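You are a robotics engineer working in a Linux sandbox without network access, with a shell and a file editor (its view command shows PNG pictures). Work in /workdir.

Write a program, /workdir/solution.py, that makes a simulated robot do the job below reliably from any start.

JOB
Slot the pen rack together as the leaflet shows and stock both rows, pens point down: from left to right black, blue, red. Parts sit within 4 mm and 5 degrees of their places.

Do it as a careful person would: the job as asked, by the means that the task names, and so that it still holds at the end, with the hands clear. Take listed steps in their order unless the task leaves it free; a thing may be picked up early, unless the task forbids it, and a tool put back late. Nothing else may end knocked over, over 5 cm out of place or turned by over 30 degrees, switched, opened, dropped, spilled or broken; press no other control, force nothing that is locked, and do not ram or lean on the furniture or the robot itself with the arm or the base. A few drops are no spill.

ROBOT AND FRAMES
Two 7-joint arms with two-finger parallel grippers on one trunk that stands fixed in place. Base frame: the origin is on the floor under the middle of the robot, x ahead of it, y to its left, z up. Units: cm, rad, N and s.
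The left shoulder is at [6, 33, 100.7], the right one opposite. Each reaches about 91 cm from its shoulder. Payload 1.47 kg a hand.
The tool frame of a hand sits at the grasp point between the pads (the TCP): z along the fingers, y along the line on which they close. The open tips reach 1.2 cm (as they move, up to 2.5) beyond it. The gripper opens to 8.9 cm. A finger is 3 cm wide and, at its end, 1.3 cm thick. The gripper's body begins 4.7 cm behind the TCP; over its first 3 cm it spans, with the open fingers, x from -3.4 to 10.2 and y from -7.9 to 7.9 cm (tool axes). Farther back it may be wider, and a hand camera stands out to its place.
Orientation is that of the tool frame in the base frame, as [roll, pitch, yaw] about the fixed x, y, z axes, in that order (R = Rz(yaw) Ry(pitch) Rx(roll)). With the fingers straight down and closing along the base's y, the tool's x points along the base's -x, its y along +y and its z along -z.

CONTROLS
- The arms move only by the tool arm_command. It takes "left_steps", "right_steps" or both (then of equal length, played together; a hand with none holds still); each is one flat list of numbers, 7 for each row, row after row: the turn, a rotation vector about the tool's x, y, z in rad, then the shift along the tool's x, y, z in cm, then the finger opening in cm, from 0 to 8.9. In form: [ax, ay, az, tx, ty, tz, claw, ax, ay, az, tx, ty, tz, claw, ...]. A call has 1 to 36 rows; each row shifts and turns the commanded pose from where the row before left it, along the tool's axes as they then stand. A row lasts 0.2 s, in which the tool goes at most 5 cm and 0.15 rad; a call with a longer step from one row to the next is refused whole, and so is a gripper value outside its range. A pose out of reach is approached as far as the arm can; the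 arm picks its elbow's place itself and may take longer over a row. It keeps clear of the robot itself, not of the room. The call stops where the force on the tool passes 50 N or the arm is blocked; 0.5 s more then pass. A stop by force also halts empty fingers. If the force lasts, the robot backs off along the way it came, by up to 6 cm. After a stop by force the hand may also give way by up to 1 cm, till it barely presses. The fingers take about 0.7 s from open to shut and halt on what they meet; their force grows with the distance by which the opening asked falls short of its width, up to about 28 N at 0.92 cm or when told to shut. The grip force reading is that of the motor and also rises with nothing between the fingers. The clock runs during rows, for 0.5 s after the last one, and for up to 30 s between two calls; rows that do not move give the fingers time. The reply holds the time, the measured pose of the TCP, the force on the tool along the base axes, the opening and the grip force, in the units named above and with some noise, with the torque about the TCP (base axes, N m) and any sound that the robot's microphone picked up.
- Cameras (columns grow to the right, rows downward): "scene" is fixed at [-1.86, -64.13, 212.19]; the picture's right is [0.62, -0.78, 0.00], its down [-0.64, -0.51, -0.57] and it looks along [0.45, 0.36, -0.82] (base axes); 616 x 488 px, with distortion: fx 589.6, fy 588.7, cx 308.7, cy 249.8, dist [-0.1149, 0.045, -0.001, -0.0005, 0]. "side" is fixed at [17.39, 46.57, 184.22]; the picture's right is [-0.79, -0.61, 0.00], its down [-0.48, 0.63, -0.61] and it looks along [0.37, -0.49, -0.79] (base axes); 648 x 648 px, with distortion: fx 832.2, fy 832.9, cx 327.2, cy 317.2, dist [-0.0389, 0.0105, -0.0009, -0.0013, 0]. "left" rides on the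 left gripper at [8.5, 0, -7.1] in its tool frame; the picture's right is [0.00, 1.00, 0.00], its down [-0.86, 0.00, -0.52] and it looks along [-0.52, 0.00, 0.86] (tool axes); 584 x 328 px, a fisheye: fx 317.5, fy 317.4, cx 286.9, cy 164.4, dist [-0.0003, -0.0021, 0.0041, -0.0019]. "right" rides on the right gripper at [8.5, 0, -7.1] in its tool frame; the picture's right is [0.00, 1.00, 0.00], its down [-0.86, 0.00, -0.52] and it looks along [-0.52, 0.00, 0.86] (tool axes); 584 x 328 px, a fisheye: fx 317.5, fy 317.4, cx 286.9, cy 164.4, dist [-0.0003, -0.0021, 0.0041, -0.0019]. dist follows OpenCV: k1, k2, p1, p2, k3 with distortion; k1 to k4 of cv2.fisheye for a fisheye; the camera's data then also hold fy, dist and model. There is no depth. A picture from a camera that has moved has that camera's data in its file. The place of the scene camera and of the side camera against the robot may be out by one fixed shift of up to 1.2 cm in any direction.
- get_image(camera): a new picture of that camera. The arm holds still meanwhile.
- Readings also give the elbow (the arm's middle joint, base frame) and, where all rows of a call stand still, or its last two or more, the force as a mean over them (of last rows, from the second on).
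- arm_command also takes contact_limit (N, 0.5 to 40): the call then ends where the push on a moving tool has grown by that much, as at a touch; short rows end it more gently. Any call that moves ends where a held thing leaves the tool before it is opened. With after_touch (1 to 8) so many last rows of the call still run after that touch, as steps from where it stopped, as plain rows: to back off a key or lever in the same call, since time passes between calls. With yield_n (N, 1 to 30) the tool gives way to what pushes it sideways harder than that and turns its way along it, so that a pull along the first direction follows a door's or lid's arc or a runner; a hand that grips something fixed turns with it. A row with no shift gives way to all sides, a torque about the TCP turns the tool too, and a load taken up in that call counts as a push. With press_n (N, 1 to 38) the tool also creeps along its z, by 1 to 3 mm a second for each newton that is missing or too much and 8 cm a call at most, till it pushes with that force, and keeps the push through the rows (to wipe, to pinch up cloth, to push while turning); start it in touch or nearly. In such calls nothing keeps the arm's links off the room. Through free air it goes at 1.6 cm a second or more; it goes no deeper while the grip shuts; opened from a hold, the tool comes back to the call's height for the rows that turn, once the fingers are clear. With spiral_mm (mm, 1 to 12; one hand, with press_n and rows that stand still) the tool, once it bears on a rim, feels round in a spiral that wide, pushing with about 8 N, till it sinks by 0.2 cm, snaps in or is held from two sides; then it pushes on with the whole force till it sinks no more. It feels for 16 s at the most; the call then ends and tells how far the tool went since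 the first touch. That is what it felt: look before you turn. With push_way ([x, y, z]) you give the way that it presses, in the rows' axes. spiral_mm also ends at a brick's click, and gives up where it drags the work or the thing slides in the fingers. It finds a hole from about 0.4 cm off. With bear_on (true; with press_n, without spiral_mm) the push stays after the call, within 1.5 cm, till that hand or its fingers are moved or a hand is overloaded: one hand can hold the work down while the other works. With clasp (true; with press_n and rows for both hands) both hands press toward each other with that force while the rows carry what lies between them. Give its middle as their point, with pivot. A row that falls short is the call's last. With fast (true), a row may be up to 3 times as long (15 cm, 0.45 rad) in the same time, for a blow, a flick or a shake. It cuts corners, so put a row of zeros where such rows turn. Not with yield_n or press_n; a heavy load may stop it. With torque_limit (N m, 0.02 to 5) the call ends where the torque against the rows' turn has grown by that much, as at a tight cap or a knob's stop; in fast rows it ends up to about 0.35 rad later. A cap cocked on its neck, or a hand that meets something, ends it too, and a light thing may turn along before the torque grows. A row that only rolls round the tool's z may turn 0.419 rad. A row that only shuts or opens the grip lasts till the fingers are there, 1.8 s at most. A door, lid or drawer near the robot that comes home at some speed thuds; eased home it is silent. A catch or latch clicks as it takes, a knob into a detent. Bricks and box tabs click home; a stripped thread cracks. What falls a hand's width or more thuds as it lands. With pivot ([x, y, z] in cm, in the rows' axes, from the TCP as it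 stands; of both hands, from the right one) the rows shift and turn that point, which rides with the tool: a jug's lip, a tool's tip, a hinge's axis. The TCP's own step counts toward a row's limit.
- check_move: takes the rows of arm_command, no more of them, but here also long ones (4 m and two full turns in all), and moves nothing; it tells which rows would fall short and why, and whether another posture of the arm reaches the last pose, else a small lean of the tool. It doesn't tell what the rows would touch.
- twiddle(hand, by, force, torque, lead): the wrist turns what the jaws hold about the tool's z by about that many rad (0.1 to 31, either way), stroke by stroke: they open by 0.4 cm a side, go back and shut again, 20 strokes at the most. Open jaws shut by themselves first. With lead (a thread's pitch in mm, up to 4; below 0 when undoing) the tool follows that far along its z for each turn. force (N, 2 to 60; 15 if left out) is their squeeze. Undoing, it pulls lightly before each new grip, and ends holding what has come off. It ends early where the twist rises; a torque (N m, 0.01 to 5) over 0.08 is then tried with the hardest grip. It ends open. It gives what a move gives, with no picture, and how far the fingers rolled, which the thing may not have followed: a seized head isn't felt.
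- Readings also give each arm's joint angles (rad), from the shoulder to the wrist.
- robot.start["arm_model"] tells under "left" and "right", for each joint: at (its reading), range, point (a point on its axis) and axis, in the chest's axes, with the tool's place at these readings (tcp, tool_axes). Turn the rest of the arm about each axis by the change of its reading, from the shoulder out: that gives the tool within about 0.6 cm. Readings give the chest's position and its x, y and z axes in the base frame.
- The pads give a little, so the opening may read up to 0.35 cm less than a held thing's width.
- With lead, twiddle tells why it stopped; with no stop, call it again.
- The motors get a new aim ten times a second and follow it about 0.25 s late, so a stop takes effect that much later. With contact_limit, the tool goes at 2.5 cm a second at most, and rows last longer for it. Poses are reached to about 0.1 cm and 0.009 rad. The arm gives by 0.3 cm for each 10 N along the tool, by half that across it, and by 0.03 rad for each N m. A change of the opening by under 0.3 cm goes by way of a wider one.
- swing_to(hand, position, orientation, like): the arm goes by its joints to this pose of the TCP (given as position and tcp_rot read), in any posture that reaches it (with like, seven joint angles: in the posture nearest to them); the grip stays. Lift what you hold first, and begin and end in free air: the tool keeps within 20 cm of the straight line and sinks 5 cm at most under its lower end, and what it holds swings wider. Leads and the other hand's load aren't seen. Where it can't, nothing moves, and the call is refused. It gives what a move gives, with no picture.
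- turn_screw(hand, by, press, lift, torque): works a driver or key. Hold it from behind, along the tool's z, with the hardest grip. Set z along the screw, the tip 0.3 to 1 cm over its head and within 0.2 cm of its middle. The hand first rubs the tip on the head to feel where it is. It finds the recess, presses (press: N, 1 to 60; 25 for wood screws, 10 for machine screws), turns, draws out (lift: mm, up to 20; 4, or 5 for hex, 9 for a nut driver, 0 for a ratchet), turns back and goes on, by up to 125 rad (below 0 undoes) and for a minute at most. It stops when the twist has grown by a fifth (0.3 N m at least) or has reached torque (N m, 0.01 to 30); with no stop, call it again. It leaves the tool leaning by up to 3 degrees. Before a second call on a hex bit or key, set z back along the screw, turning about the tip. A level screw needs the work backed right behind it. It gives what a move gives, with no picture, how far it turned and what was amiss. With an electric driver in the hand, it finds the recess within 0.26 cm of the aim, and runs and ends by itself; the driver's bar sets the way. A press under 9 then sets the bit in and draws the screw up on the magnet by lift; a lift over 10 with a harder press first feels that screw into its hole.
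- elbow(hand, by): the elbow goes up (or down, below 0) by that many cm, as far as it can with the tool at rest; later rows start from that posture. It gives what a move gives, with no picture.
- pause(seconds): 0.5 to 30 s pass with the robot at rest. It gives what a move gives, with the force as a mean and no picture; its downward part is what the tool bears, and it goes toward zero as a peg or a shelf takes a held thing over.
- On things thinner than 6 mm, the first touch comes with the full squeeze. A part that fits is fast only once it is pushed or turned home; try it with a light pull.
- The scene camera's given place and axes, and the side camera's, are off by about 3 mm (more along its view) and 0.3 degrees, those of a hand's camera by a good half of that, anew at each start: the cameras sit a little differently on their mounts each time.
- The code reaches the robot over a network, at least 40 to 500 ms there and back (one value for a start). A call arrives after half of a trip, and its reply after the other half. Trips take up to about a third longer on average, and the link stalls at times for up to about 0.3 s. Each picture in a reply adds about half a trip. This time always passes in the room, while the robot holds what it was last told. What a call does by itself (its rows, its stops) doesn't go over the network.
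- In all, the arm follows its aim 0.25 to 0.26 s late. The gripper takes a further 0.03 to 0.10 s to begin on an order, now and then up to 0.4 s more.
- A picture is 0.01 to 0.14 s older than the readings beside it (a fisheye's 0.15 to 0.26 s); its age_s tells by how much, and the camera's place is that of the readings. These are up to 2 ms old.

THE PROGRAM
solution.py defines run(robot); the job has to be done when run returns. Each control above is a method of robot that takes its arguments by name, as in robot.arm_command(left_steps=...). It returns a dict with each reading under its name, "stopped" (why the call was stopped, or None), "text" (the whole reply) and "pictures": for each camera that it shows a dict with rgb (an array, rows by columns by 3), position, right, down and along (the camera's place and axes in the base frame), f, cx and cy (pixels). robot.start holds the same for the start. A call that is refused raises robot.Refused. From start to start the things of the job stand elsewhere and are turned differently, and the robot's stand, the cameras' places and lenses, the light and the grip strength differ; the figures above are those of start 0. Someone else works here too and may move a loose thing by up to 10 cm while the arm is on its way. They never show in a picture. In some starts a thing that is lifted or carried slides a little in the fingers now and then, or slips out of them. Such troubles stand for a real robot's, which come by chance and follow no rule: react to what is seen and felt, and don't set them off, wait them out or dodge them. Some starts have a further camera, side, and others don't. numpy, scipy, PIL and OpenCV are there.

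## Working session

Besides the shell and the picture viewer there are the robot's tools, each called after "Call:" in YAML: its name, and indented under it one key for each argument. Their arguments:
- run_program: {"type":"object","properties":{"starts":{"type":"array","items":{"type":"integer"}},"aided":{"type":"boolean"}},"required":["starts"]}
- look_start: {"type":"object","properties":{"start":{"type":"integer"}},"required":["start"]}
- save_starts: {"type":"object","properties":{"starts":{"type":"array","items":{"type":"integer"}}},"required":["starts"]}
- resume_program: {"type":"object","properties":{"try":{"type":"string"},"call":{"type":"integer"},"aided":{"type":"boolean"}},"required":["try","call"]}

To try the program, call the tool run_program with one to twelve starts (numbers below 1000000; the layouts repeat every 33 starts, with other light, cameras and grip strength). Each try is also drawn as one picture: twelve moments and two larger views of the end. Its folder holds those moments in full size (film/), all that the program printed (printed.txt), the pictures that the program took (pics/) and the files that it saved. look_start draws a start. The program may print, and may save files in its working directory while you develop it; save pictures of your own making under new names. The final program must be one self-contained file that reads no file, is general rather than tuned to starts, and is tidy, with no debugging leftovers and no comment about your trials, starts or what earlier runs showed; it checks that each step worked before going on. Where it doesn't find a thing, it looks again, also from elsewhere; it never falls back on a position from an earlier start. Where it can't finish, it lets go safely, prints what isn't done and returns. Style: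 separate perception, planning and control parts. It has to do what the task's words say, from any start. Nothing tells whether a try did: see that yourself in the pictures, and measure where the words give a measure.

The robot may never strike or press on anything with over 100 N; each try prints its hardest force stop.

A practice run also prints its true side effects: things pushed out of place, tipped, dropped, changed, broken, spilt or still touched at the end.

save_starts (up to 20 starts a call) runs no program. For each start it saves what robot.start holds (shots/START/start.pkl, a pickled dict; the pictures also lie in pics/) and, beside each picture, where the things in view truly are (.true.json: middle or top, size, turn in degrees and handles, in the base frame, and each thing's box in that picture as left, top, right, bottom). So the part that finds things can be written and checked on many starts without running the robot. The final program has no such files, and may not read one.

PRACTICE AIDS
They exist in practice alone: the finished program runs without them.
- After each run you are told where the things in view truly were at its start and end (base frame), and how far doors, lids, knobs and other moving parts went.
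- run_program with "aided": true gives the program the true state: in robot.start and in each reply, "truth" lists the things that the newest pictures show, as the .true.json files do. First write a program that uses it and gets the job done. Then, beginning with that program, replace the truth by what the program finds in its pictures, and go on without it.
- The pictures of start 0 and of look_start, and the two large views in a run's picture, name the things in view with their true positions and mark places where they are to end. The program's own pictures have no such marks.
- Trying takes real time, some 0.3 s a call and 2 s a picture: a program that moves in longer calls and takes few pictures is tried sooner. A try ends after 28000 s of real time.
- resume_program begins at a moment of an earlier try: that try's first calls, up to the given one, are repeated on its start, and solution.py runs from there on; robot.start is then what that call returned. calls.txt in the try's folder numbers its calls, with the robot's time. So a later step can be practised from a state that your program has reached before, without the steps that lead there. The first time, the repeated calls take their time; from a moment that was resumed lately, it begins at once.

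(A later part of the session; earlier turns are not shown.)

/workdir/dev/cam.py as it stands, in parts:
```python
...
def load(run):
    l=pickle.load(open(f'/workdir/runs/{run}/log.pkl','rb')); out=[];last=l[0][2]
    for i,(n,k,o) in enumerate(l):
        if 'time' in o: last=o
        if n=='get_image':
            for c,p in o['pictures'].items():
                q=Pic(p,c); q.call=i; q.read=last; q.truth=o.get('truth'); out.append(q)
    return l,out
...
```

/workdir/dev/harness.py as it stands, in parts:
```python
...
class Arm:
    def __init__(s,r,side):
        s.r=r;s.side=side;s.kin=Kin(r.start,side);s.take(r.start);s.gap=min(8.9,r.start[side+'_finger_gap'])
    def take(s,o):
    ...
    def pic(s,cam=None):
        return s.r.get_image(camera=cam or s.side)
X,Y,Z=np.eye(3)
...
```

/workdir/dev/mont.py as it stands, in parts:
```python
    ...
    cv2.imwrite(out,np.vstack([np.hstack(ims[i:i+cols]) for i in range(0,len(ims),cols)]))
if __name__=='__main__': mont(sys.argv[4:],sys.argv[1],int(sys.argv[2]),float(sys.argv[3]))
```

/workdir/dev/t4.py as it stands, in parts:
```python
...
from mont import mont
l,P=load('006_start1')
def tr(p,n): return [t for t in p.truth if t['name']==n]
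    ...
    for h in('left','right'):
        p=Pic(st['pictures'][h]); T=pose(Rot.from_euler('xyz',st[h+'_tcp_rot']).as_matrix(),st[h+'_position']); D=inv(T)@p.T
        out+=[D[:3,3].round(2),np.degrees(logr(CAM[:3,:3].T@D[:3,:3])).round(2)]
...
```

View /workdir/v/a.png

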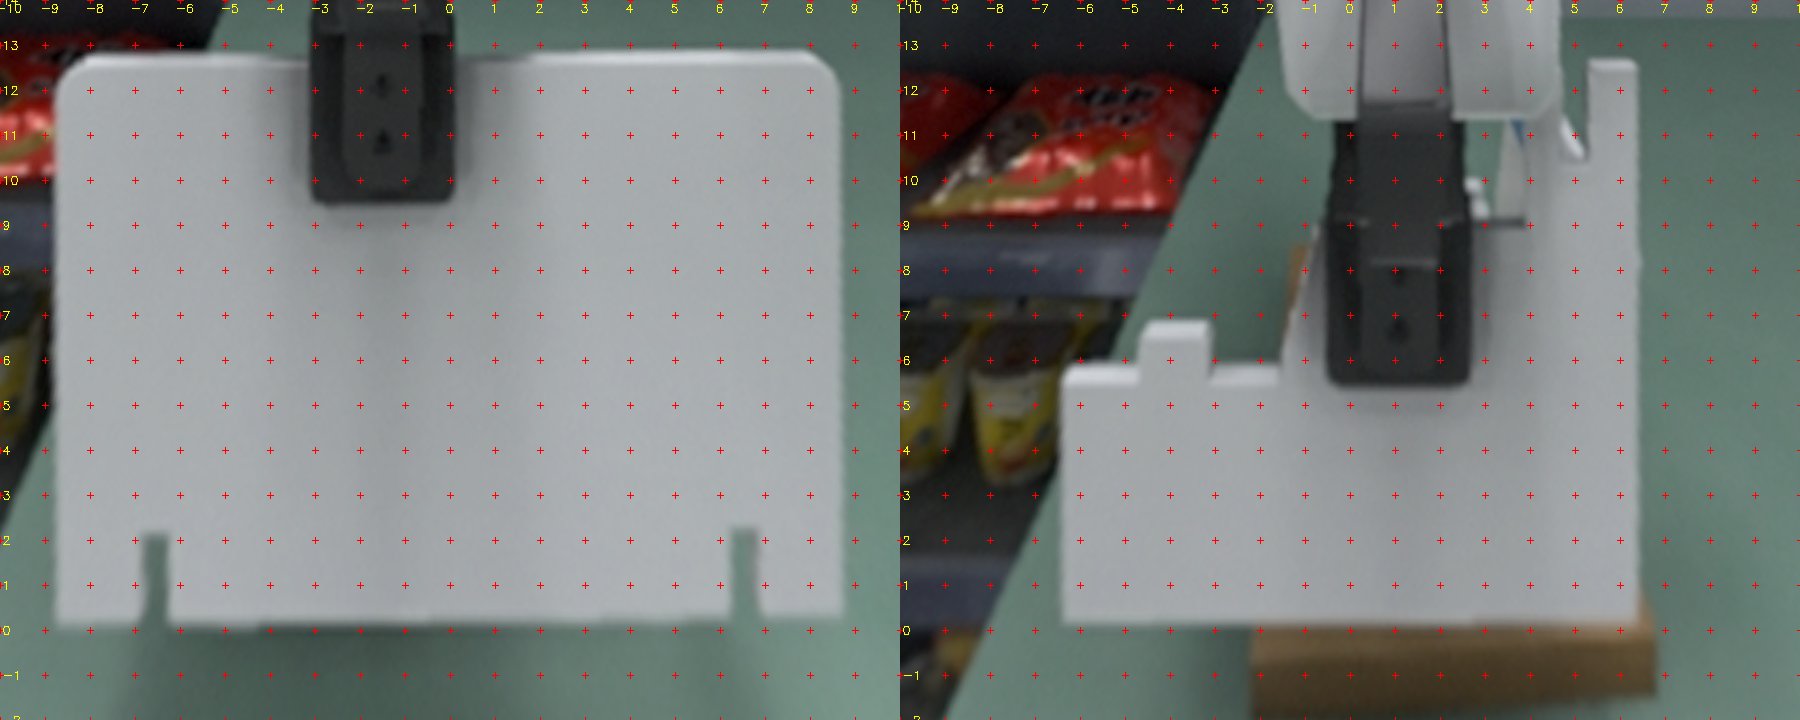

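View /workdir/v/b.png

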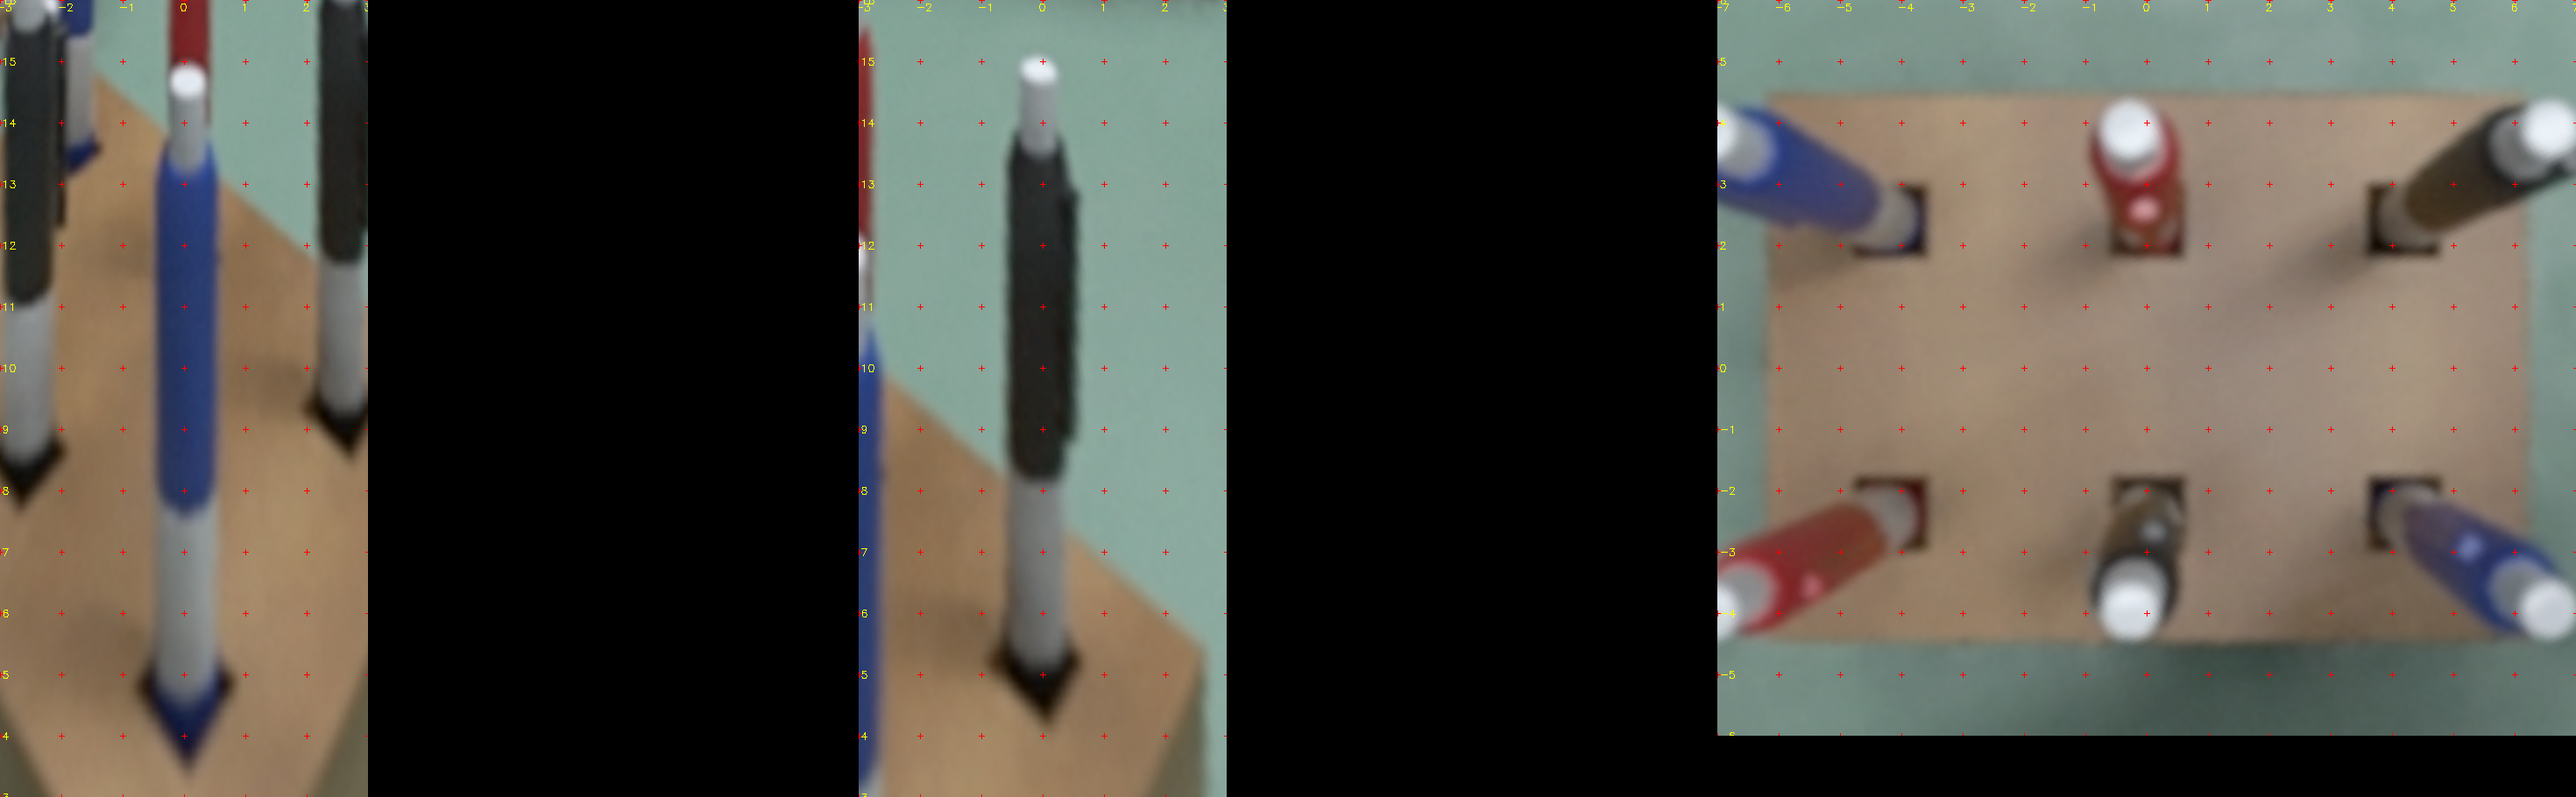

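```bash
mkdir -p /workdir/src; cd /workdir; cat > src/10_geometry.py <<'E'
# ======================================================================
# Geometry
# ======================================================================

X, Y, Z = np.eye(3)


def unit(v):
    v = np.asarray(v, float)
    return v / np.linalg.norm(v, axis=-1, keepdims=True)


def turn(vector):
    """Rotation matrix of a rotation vector."""
    angle = math.sqrt(vector[0] ** 2 + vector[1] ** 2 + vector[2] ** 2)
    if angle < 1e-12:
        return np.eye(3)
    x, y, z = vector[0] / angle, vector[1] / angle, vector[2] / angle
    k = np.array([[0, -z, y], [z, 0, -x], [-y, x, 0]])
    return np.eye(3) + math.sin(angle) * k + (1 - math.cos(angle)) * k @ k


def turn_vector(rotation):
    """Rotation vector of a rotation matrix."""
    skew = np.array([rotation[2, 1] - rotation[1, 2], rotation[0, 2] - rotation[2, 0],
                     rotation[1, 0] - rotation[0, 1]]) / 2
    sine, cosine = math.sqrt(skew @ skew), (np.trace(rotation) - 1) / 2
    if cosine < -0.99:
        return Rotation.from_matrix(rotation).as_rotvec()
    return skew if sine < 1e-9 else skew * math.atan2(sine, cosine) / sine


def pose(rotation=None, position=(0, 0, 0)):
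    result = np.eye(4)
    if rotation is not None:
        result[:3, :3] = rotation
    result[:3, 3] = position
    return result


def shift(x=0.0, y=0.0, z=0.0):
    return pose(None, (x, y, z))


def spin(axis, degrees):
    return pose(turn(np.asarray(axis, float) * math.radians(degrees)))


def inverse(frame):
    return pose(frame[:3, :3].T, -frame[:3, :3].T @ frame[:3, 3])


def moved(frame, offset):
    """The frame shifted along the base axes."""
    return pose(frame[:3, :3], frame[:3, 3] + offset)


def apply(frame, points):
    return np.asarray(points, float) @ frame[:3, :3].T + frame[:3, 3]


def as_frame(twist):
    """Small motion [shift, rotation vector] as a frame."""
    return pose(turn(twist[3:]), twist[:3])


def as_twist(frame):
    return np.concatenate([frame[:3, 3], turn_vector(frame[:3, :3])])


def blend(a, b, share):
    """Pose part of the way from a to b, along a straight line."""
    return a @ as_frame(as_twist(inverse(a) @ b) * share)


def gap_between(a, b):
    """Distance in cm and angle in degrees between two poses."""
    twist = as_twist(inverse(a) @ b)
    return np.linalg.norm(twist[:3]), math.degrees(np.linalg.norm(twist[3:]))


def heading(vector):
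    return math.degrees(math.atan2(vector[1], vector[0]))


def slant(vector):
    """Angle in degrees between a direction and straight up."""
    return math.degrees(math.acos(np.clip(unit(vector)[2], -1, 1)))


def wrap(degrees):
    return (degrees + 180) % 360 - 180


def hand_pose(position, azimuth, tilt=0.0, roll=0.0):
    """Tool pose with the fingers down and the camera side toward the azimuth.

    Tilt swings the fingers toward the camera side, roll swings them along the closing line.
    """
    return shift(*position) @ spin(Z, azimuth) @ spin(X, 180) @ spin(Y, tilt) @ spin(X, roll)


class Boxes:
    """A set of oriented boxes, for hiding edges and for clearance checks."""

    def __init__(self, frames=(), halves=()):
        self.frames = np.reshape(np.array(frames, float), (-1, 4, 4))
        self.halves = np.reshape(np.array(halves, float), (-1, 3))

    @classmethod
    def spanning(cls, *spans):
        """Axis-aligned boxes, each given as (x0, x1, y0, y1, z0, z1)."""
        spans = np.reshape(np.array(spans, float), (-1, 3, 2))
        return cls([shift(*middle) for middle in spans.mean(2)], abs(spans[..., 1] - spans[..., 0]) / 2)

    @classmethod
    def joined(cls, sets):
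        sets = [cls()] + list(sets)
        return cls(np.concatenate([s.frames for s in sets]), np.concatenate([s.halves for s in sets]))

    def placed(self, frame):
        return Boxes(frame @ self.frames, self.halves)

    def local(self, points):
        """Points in each box's axes: boxes by points by 3."""
        return (points[None] - self.frames[:, None, :3, 3]) @ self.frames[:, :3, :3]

    def hides(self, points, eye, slack=0.04):
        """Which points have a box between them and the eye."""
        if not len(self.frames) or not len(points):
            return np.zeros(len(points), bool)
        start, end = self.local(points), self.local(eye[None])
        halves = self.halves[:, None] - slack
        outside = (abs(end) > halves).any(2)
        way = end - start
        way[abs(way) < 1e-9] = 1e-9
        low, high = (-halves - start) / way, (halves - start) / way
        enter, leave = np.minimum(low, high).max(2), np.maximum(low, high).min(2)
        return ((enter < leave) & (leave > 0) & (enter < 1) & outside).any(0)

    def distance(self, points):
        """Signed distance from each point to the nearest box."""
        if not len(self.frames):
            return np.full(len(points), np.inf)
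        excess = abs(self.local(points)) - self.halves[:, None]
        return (np.linalg.norm(np.maximum(excess, 0), axis=2) + np.minimum(excess.max(2), 0)).min(0)

    def skin(self, step):
        """Points spread over the boxes' surfaces."""
        clouds = []
        for frame, half in zip(self.frames, self.halves):
            axes = [np.linspace(-h, h, int(math.ceil(2 * h / step)) + 1) for h in half]
            grid = np.stack(np.meshgrid(*axes), -1).reshape(-1, 3)
            clouds.append(apply(frame, grid[(abs(grid) > half - 1e-6).any(1)]))
        return np.concatenate(clouds)


E
cat > dev/shapes0.py <<'E'
class Shape:
    """Edge samples of a rigid thing in its own axes, and boxes that fill it.

    Each sample has the direction of its edge, the normals of the broad and of the narrow face
    that meet there, and the way across the narrow face to the edge on its other side.
    """

    def __init__(self, boxes, spacing=0.45):
        self.boxes, self.spacing = boxes, spacing
        self.points, self.along, self.broad, self.narrow, self.across = (np.zeros((0, 3)) for _ in range(5))

    def add_edge(self, a, b, broad, narrow, depth):
        a, b = np.array(a, float), np.array(b, float)
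        length = np.linalg.norm(b - a)
        end = min(0.25, length / 2)
        count = COUNT(max(1, int((length - 2 * end) / self.spacing) + 1))
        spots = np.linspace(end, length - end, count) if count > 1 else np.array([length / 2])
        direction = (b - a) / length
        self.points = np.vstack([self.points, a + spots[:, None] * direction])
        for name, value in (("along", direction), ("broad", broad), ("narrow", narrow),
                            ("across", -depth * np.asarray(broad))):
            setattr(self, name, np.vstack([getattr(self, name), np.tile(value, (count, 1))]))

    def add_rim(self, corners, normal, depth, hole=False):
        """A closed outline on a broad face; its walls reach depth behind that face."""
        corners = np.array(corners, float)
        following = np.roll(corners, -1, 0)
        sense = np.sign(np.cross(corners, following).sum(0) @ normal) * (-1 if hole else 1)
        for a, b in zip(corners, following):
            self.add_edge(a, b, normal, sense * np.cross(unit(b - a), normal), depth)

    def add_block(self, x0, x1, y0, y1, z0, z1):
        """Top rim and upright edges of a block."""
        corners = rectangle(x0, x1, y0, y1, z1)
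        self.add_rim(corners, Z, z1 - z0)
        for x, y, _ in corners:
            self.add_edge((x, y, z0), (x, y, z1), X * np.sign(2 * x - x0 - x1), Y * np.sign(2 * y - y0 - y1), x1 - x0)

    def add_sheet(self, corners, normal, thickness, holes=()):
        """Both rims of a flat part and of its holes; corners lie in its middle plane."""
        for side in (normal, -normal):
            self.add_rim(np.array(corners) + side * thickness / 2, side, thickness)
            for hole in holes:
                self.add_rim(np.array(hole) + side * thickness / 2, side, thickness, hole=True)


def rectangle(x0, x1, y0, y1, z):
    return [(x0, y0, z), (x1, y0, z), (x1, y1, z), (x0, y1, z)]


def centred(x, y, length, width, z):
    return rectangle(x - length / 2, x + length / 2, y - width / 2, y + width / 2, z)
E
cat > dev/lib0.py <<'E'
import math,pickle,sys,cv2,numpy as np
from scipy.spatial.transform import Rotation
np.set_printoptions(precision=3,suppress=True,linewidth=170)
exec(open('/workdir/src/10_geometry.py').read())
COUNT=lambda n:n
exec(open('/workdir/dev/shapes0.py').read())
E
cat > src/30_vision.py <<'E'
# ======================================================================
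# Perception: pictures and model fitting
# ======================================================================

class Mount:
    """What has been learnt about how one camera really sits."""

    def __init__(self):
        self.error = np.eye(4)


class View:
    """One picture with its lens, its pose and what of the robot stood in the way."""

    def __init__(self, picture, mount, given=None, robot_boxes=None):
        self.rgb = np.asarray(picture["rgb"])
        self.smooth = cv2.GaussianBlur(self.rgb.astype(np.float32), (0, 0), 0.6)
        self.mount = mount
        self.given = camera_pose(picture) if given is None else given
        self.robot_boxes = Boxes() if robot_boxes is None else robot_boxes
        self.focal = np.array([picture["f"], picture.get("fy", picture["f"])])
        self.centre = np.array([picture["cx"], picture["cy"]])
        self.fisheye = picture.get("model") == "fisheye"
        self.dist = np.concatenate([np.ravel(picture.get("dist", [])), np.zeros(5)])

    @property
    def pose(self):
        return self.given @ self.mount.error

    @property
    def eye(self):
        return self.pose[:3, 3]

    def project(self, points):
        frame, k = self.pose, self.dist
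        local = (points - frame[:3, 3]) @ frame[:3, :3]
        x, y, z = local[..., 0], local[..., 1], local[..., 2]
        if self.fisheye:
            radius = np.hypot(x, y) + 1e-12
            angle = np.minimum(np.arctan2(radius, z), 1.4)
            a2 = angle * angle
            scale = angle * (1 + a2 * (k[0] + a2 * (k[1] + a2 * (k[2] + a2 * k[3])))) / radius
            u, v = x * scale, y * scale
        else:
            x, y = x / np.maximum(z, 1e-3), y / np.maximum(z, 1e-3)
            r2 = np.minimum(x * x + y * y, 1.0)
            scale = 1 + r2 * (k[0] + r2 * (k[1] + r2 * k[4]))
            u = x * scale + 2 * k[2] * x * y + k[3] * (r2 + 2 * x * x)
            v = y * scale + k[2] * (r2 + 2 * y * y) + 2 * k[3] * x * y
        return np.stack([u, v], -1) * self.focal + self.centre

    def inside(self, pixels, margin=3):
        rows, columns = self.rgb.shape[:2]
        return ((pixels >= margin) & (pixels <= np.array([columns, rows]) - 1 - margin)).all(-1)

    def sees(self, points, boxes):
        """Which points lie in the picture with nothing before them."""
        result = self.inside(self.project(points))
        blocked = Boxes.joined([boxes, self.robot_boxes])
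        result[result] = ~blocked.hides(points[result], self.eye)
        return result

    def colours(self, pixels):
        """Colours at an array of pixel positions of shape (n, m, 2)."""
        return cv2.remap(self.smooth, pixels.astype(np.float32), None, cv2.INTER_LINEAR,
                         borderMode=cv2.BORDER_REPLICATE)


def camera_pose(picture):
    axes = np.column_stack([picture["right"], picture["down"], picture["along"]])
    return pose(Rotation.from_matrix(axes).as_matrix(), picture["position"])


E
cat > dev/dims.py <<'E'
exec(open('/workdir/dev/lib0.py').read()); exec(open('/workdir/src/30_vision.py').read())
from scipy.optimize import least_squares
CAM=pose(Rotation.from_matrix(np.array([[0,1,0],[-.8563,0,-.5165],[-.5165,0,.8563]]).T).as_matrix(),[8.5,0,-7.1])
def tip(g): return np.interp(g,[0,2,4.5,6.5,8.9],[2.44,2.5,2.34,1.98,1.24])
def hand_boxes(g):
    t=tip(g);h=g/2
    return Boxes.spanning(*[b for s in(1,-1) for b in((-1.75,1.75,s*(h-.1),s*(h+1.5),t-5,t+.2),(-1.3,1.3,s*h,s*(h+3.2),t-8,t-3.3),(-1.3,1.3,s*4,s*8.1,-9,-4))],(-3.6,3.6,-5.2,5.2,-25,-4.5))
def tool(o,h): return pose(Rotation.from_euler('xyz',o[h+'_tcp_rot']).as_matrix(),o[h+'_position'])
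def load(run,M):
    l=pickle.load(open(f'/workdir/runs/{run}/log.pkl','rb')); out=[];last=l[0][2]
    for i,(n,k,o) in enumerate(l):
        if 'time' in o: last=o
        if n=='get_image':
            for c,p in o['pictures'].items():
                v=View(p,M.get(c,Mount()),None,Boxes.joined(hand_boxes(last[h+'_finger_gap']).placed(tool(last,h)) for h in('left','right'))); v.name=c; v.read=last; v.truth=o.get('truth'); out.append(v)
    return out
def measure(v,sh,T,occ,reach):
    P=apply(T,sh.points); R=T[:3,:3]; ray=unit(v.eye-P)
    fb=(sh.broad@R.T*ray).sum(1); fn=(sh.narrow@R.T*ray).sum(1)
    ok=(fb>0.0)|(fn>0.0); ok[ok]=v.sees(P[ok],occ); i=np.flatnonzero(ok); P=P[i]
    u=v.project(P); t=v.project(P+.05*sh.along[i]@R.T)-u; sc=np.linalg.norm(t,axis=1)/.05; t=unit(t); n=t[:,::-1]*[1,-1]
    w=abs(((v.project(P+sh.across[i]@R.T)-u)*n).sum(1))*(fn[i]>0)
    keep=((w<.6)|(w>4))&(sc>4)
    i,u,t,n=i[keep],u[keep],t[keep],n[keep]
    if len(i)==0: return None
    s=np.arange(-reach-1,reach+1.01,.25)
    prof=sum(v.colours(u[:,None]+s[None,:,None]*n[:,None]+k*t[:,None]) for k in(-1,0,1))/3
    g=(prof[:,4:]-prof[:,:-4]); m=np.linalg.norm(g,axis=2); s=s[2:-2]
    pk=(m[:,1:-1]>=m[:,2:])&(m[:,1:-1]>m[:,:-2])&(m[:,1:-1]>14)
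    sc=np.where(pk,m[:,1:-1]**.5*np.exp(-.5*(s[1:-1]/reach*1.5)**2),0); j=sc.argmax(1)+1; r=np.arange(len(i)); f=sc.max(1)>0
    wt=np.exp(-.5*((s[None]-s[j][:,None])/1.0)**2)*m**2; off=(wt*s).sum(1)/np.maximum(wt.sum(1),1e-9); off=s[j]+(off-s[j])*2
    pol=np.sign(g[r,j].sum(1))
    return i[f],(u+off[:,None]*n)[f],n[f],pol[f]
def draw(v,sh,T,m,scale=3):
    im=cv2.resize(v.rgb[...,::-1].copy(),None,fx=scale,fy=scale,interpolation=cv2.INTER_CUBIC)
    u=v.project(apply(T,sh.points[m[0]]))
    for a,b in zip(u,m[1]):
        cv2.circle(im,tuple(((a+.5)*scale-.5).round().astype(int)),1,(0,0,255),-1);cv2.circle(im,tuple(((b+.5)*scale-.5).round().astype(int)),1,(0,255,0),-1)
    return im
def solve(build,par,items,M,freecam=True,world=False,psig=10):
    """items: list of [T, views]"""
    global COUNT
    cnt=[]
    def rec(n): cnt.append(n); return n
    COUNT=rec; build(par)
    def mk(p):
        global COUNT
        it=iter(cnt); COUNT=lambda n:next(it); return build(p)
    names=list(par); cams=list(M); G={id(v):v.given.copy() for _,vs in items for v in vs}
    x=np.r_[[par[n] for n in names],0,np.zeros(6*len(items)),np.concatenate([as_twist(M[c].error) for c in cams]),np.zeros(3)]; x0=x.copy(); k=len(names)
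    def unpack(x):
        sh=mk(dict(zip(names,x[:k]))); Ts=[it[0]@as_frame(x[k+1+6*j:k+7+6*j]) for j,it in enumerate(items)]
        o=k+1+6*len(items)
        for j,c in enumerate(cams): M[c].error=as_frame(x[o+6*j:o+6*j+6])
        for _,vs in items:
            for v in vs:
                if v.name=='left': v.given=moved(G[id(v)],x[-3:])
        return sh,Ts
    for reach in(6,4,2.5,2,2):
        sh,Ts=unpack(x); ms=[[measure(v,sh,T,sh.boxes.placed(T),reach) for v in it[1]] for T,it in zip(Ts,items)]
        def res(x,split=False):
            sh,Ts=unpack(x); out=[]
            for T,it,mm in zip(Ts,items,ms):
                for v,m in zip(it[1],mm):
                    if m is not None: out.append(((v.project(apply(T,sh.points[m[0]]))-m[1])*m[2]).sum(1)-x[k]*m[3])
            if split: return out
            o=k+1+6*len(items)
            return np.concatenate(out+[(x[:k]-x0[:k])*1,x[k+1:o]/psig,(x[o:-3]-x0[o:-3])*(.1 if freecam else 1e3),x[-3:]*(.1 if world else 1e3)])
        x=least_squares(res,x,loss='soft_l1',f_scale=.3,max_nfev=8,x_scale='jac').x
    sh,Ts=unpack(x)
    print({n:round(float(a),3) for n,a in zip(names,x)},'bias',round(x[k],3),'left world',x[-3:])
    for T in Ts: print(' pose',T[:3,3],Rotation.from_matrix(T[:3,:3]).as_euler('xyz',degrees=True))
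    if freecam:
        for c in cams: t=as_twist(M[c].error); print(' cam',c,t[:3],np.degrees(t[3:]))
    print(' med res',[round(float(np.median(abs(r))),2) for r in res(x,True)])
    COUNT=lambda n:n
    return sh,Ts,ms
def base(p):
    s=Shape(Boxes.spanning((-p['hx'],p['hx'],-p['hy'],p['hy'],0,1.8),(p['s0'],p['s1'],-p['sy'],p['sy'],0,1.8+p['sh'])))
    s.add_block(-p['hx'],p['hx'],-p['hy'],p['hy'],0,1.8); s.add_block(p['s0'],p['s1'],-p['sy'],p['sy'],1.8,1.8+p['sh'])
    for y in(-1,1): s.add_rim(centred(p['gx'],y*p['gy'],p['gl'],p['gw'],1.8),Z,1.2,True)
    for y in(-1,0,1):
        s.add_rim(centred(p['x1'],y*p['py'],p['pw'],p['pw'],1.8),Z,.8,True); s.add_rim(centred(p['x2'],y*p['py'],p['pw'],p['pw'],1.8+p['sh']),Z,.8,True)
    return s
if __name__=='__main__':
    M={'left':Mount(),'right':Mount()}; V=load('006_start1',M)
    par=dict(hx=7.5,hy=8.5,s0=-.5,s1=3.9,sy=5.6,sh=3.6,gx=0,gy=6.6,gl=13,gw=.62,x1=-3.9,x2=1.6,py=3.6,pw=1.48)
    vs=V[:8]+V[18:24]
    sh,Ts,ms=solve(base,par,[[shift(61.05,2,74),vs]],M,world=True)
    print([ (v.given[:3,3]-(tool(v.read,v.name)@CAM)[:3,3]).round(2) for v in vs[:3]+vs[-3:]])
    pickle.dump({c:M[c].error for c in M},open('/workdir/v/mount1.pkl','wb'))
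    cv2.imwrite('/workdir/v/a.png',np.vstack([draw(vs[i],sh,Ts[0],ms[0][i])[50:900,300:1500] for i in(1,9)]))
E
time python3 dev/dims.py
```

```text
{'hx': 7.564, 'hy': 8.515, 's0': -0.537, 's1': 3.831, 'sy': 5.794, 'sh': 3.401, 'gx': 0.006, 'gy': 6.614, 'gl': 13.013, 'gw': 0.592, 'x1': -3.957, 'x2': 1.659, 'py': 3.608, 'pw': 1.469} bias 0.001 left world [ 0.022  0.116 -0.015]
 pose [60.923  2.016 74.195] [ 0.054 -0.029  0.001]
 cam left [-0.029  0.227 -0.332] [-0.044  0.027  0.091]
 cam right [-0.069  0.067 -0.141] [ 0.099  0.069 -0.019]
 med res [0.15, 0.14, 0.12, 0.14, 0.14, 0.12, 0.12, 0.08, 0.11, 0.14, 0.15, 0.12, 0.15, 0.16]
[array([-0.  ,  0.02,  0.01]), array([-0.03, -0.01, -0.  ]), array([-0.02,  0.01,  0.  ]), array([-0.01, -0.04, -0.  ]), array([0.02, 0.01, 0.01]), array([-0.02, -0.  , -0.  ])]
real	0m8.347s
user	0m9.592s
sys	0m0.877s
```

View /workdir/v/a.png

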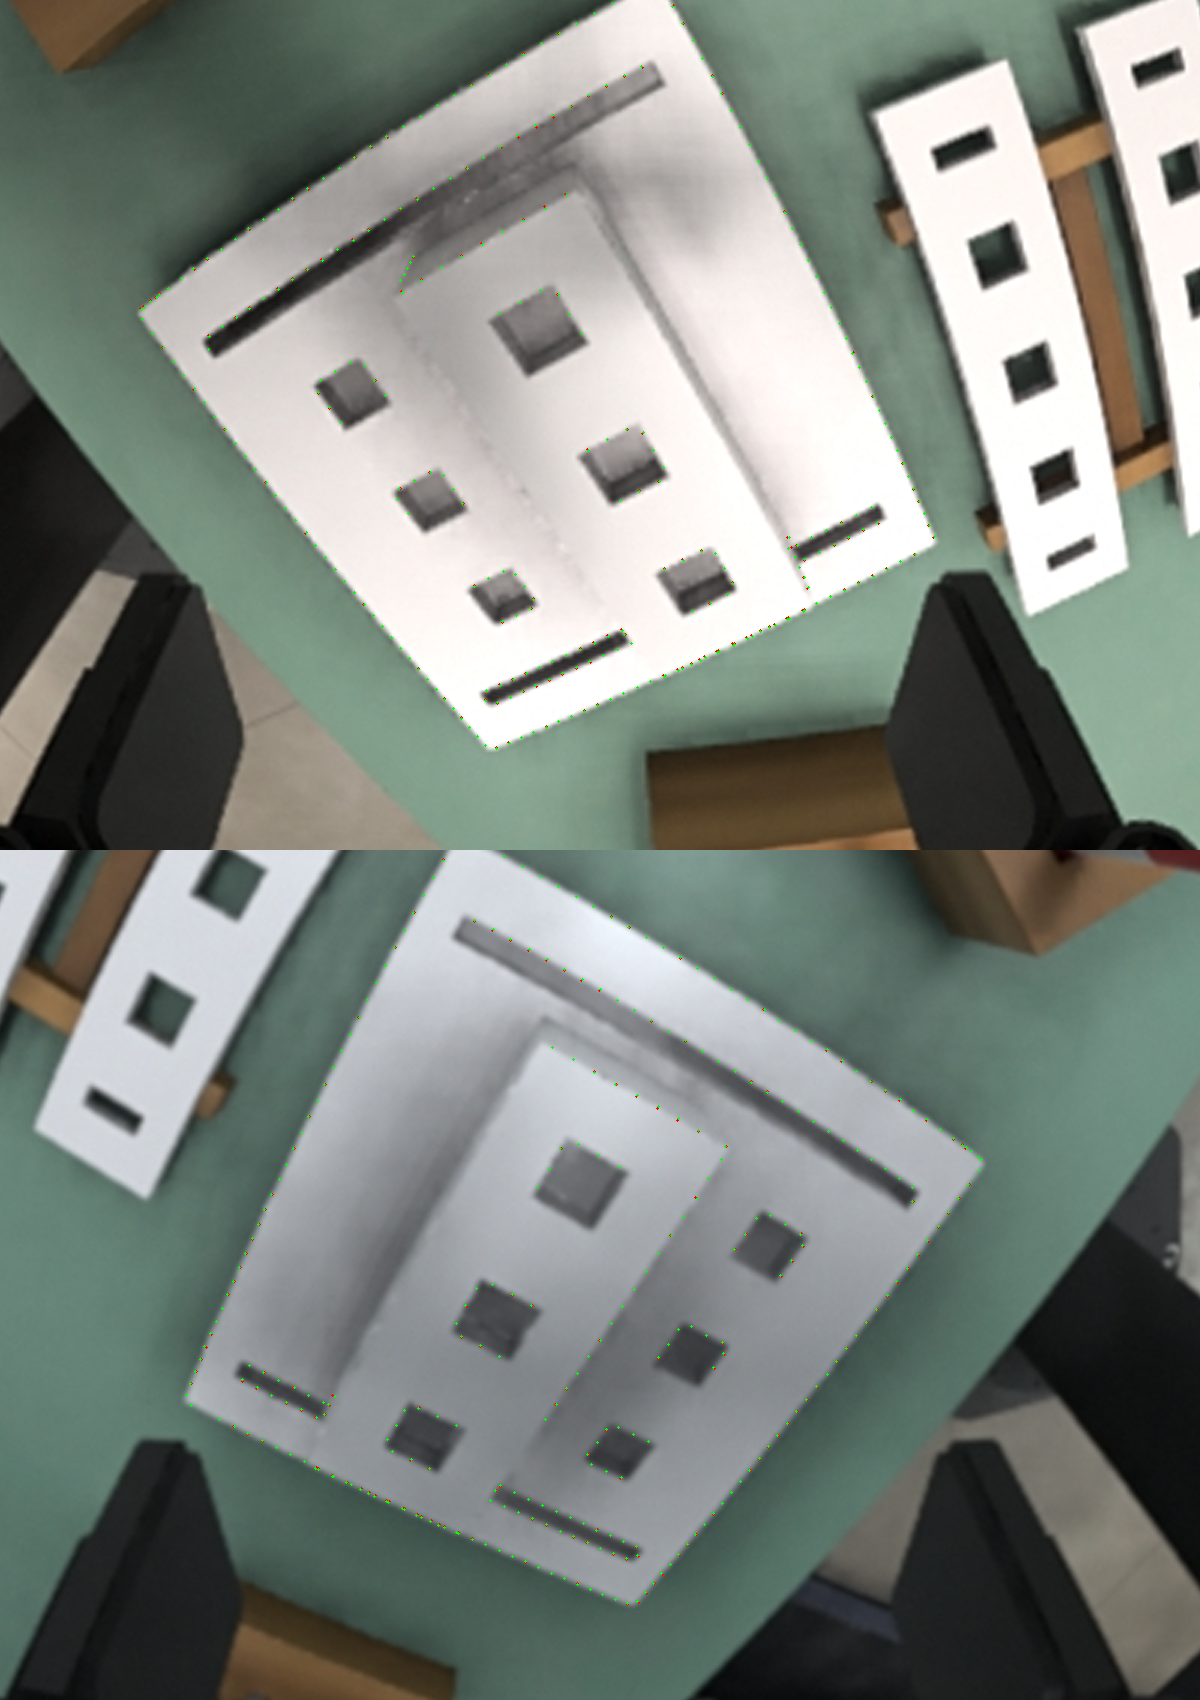

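```bash
cd /workdir; ls; ls dev src runs v | head -150; cat src/10_geometry.py
```

```text
dev
pics
runs
shots
solution.py
src
start0
v
dev:
cam.py
dims.py
e1.py
e2.py
e3.py
harness.py
kin.py
lib0.py
mont.py
shapes0.py
summ.py
t1.py
t2.py
t3.py
t4.py

runs:
003_start7
004_start1
005_start1
006_start1
007_start1
007_start4

src:
10_geometry.py
30_vision.py

v:
a.png
b.png
c.png
d.png
leaf0.png
mount1.pkl
parts0.png
scenes0.png
scenes1.png
scenes2.png
summ.txt
# ======================================================================
# Geometry
# ======================================================================

X, Y, Z = np.eye(3)


def unit(v):
    v = np.asarray(v, float)
    return v / np.linalg.norm(v, axis=-1, keepdims=True)


def turn(vector):
    """Rotation matrix of a rotation vector."""
    angle = math.sqrt(vector[0] ** 2 + vector[1] ** 2 + vector[2] ** 2)
    if angle < 1e-12:
        return np.eye(3)
    x, y, z = vector[0] / angle, vector[1] / angle, vector[2] / angle
    k = np.array([[0, -z, y], [z, 0, -x], [-y, x, 0]])
    return np.eye(3) + math.sin(angle) * k + (1 - math.cos(angle)) * k @ k


def turn_vector(rotation):
    """Rotation vector of a rotation matrix."""
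    skew = np.array([rotation[2, 1] - rotation[1, 2], rotation[0, 2] - rotation[2, 0],
                     rotation[1, 0] - rotation[0, 1]]) / 2
    sine, cosine = math.sqrt(skew @ skew), (np.trace(rotation) - 1) / 2
    if cosine < -0.99:
        return Rotation.from_matrix(rotation).as_rotvec()
    return skew if sine < 1e-9 else skew * math.atan2(sine, cosine) / sine


def pose(rotation=None, position=(0, 0, 0)):
    result = np.eye(4)
    if rotation is not None:
        result[:3, :3] = rotation
    result[:3, 3] = position
    return result


def shift(x=0.0, y=0.0, z=0.0):
    return pose(None, (x, y, z))


def spin(axis, degrees):
    return pose(turn(np.asarray(axis, float) * math.radians(degrees)))


def inverse(frame):
    return pose(frame[:3, :3].T, -frame[:3, :3].T @ frame[:3, 3])


def moved(frame, offset):
    """The frame shifted along the base axes."""
    return pose(frame[:3, :3], frame[:3, 3] + offset)


def apply(frame, points):
    return np.asarray(points, float) @ frame[:3, :3].T + frame[:3, 3]


def as_frame(twist):
    """Small motion [shift, rotation vector] as a frame."""
    return pose(turn(twist[3:]), twist[:3])


def as_twist(frame):
    return np.concatenate([frame[:3, 3], turn_vector(frame[:3, :3])])


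def blend(a, b, share):
    """Pose part of the way from a to b, along a straight line."""
    return a @ as_frame(as_twist(inverse(a) @ b) * share)


def gap_between(a, b):
    """Distance in cm and angle in degrees between two poses."""
    twist = as_twist(inverse(a) @ b)
    return np.linalg.norm(twist[:3]), math.degrees(np.linalg.norm(twist[3:]))


def heading(vector):
    return math.degrees(math.atan2(vector[1], vector[0]))


def slant(vector):
    """Angle in degrees between a direction and straight up."""
    return math.degrees(math.acos(np.clip(unit(vector)[2], -1, 1)))


def wrap(degrees):
    return (degrees + 180) % 360 - 180


def hand_pose(position, azimuth, tilt=0.0, roll=0.0):
    """Tool pose with the fingers down and the camera side toward the azimuth.

    Tilt swings the fingers toward the camera side, roll swings them along the closing line.
    """
    return shift(*position) @ spin(Z, azimuth) @ spin(X, 180) @ spin(Y, tilt) @ spin(X, roll)


class Boxes:
    """A set of oriented boxes, for hiding edges and for clearance checks."""

    def __init__(self, frames=(), halves=()):
        self.frames = np.reshape(np.array(frames, float), (-1, 4, 4))
        self.halves = np.reshape(np.array(halves, float), (-1, 3))

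    @classmethod
    def spanning(cls, *spans):
        """Axis-aligned boxes, each given as (x0, x1, y0, y1, z0, z1)."""
        spans = np.reshape(np.array(spans, float), (-1, 3, 2))
        return cls([shift(*middle) for middle in spans.mean(2)], abs(spans[..., 1] - spans[..., 0]) / 2)

    @classmethod
    def joined(cls, sets):
        sets = [cls()] + list(sets)
        return cls(np.concatenate([s.frames for s in sets]), np.concatenate([s.halves for s in sets]))

    def placed(self, frame):
        return Boxes(frame @ self.frames, self.halves)

    def local(self, points):
        """Points in each box's axes: boxes by points by 3."""
        return (points[None] - self.frames[:, None, :3, 3]) @ self.frames[:, :3, :3]

    def hides(self, points, eye, slack=0.04):
        """Which points have a box between them and the eye."""
        if not len(self.frames) or not len(points):
            return np.zeros(len(points), bool)
        start, end = self.local(points), self.local(eye[None])
        halves = self.halves[:, None] - slack
        outside = (abs(end) > halves).any(2)
        way = end - start
        way[abs(way) < 1e-9] = 1e-9
        low, high = (-halves - start) / way, (halves - start) / way
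        enter, leave = np.minimum(low, high).max(2), np.maximum(low, high).min(2)
        return ((enter < leave) & (leave > 0) & (enter < 1) & outside).any(0)

    def distance(self, points):
        """Signed distance from each point to the nearest box."""
        if not len(self.frames):
            return np.full(len(points), np.inf)
        excess = abs(self.local(points)) - self.halves[:, None]
        return (np.linalg.norm(np.maximum(excess, 0), axis=2) + np.minimum(excess.max(2), 0)).min(0)

    def skin(self, step):
        """Points spread over the boxes' surfaces."""
        clouds = []
        for frame, half in zip(self.frames, self.halves):
            axes = [np.linspace(-h, h, int(math.ceil(2 * h / step)) + 1) for h in half]
            grid = np.stack(np.meshgrid(*axes), -1).reshape(-1, 3)
            clouds.append(apply(frame, grid[(abs(grid) > half - 1e-6).any(1)]))
        return np.concatenate(clouds)
```

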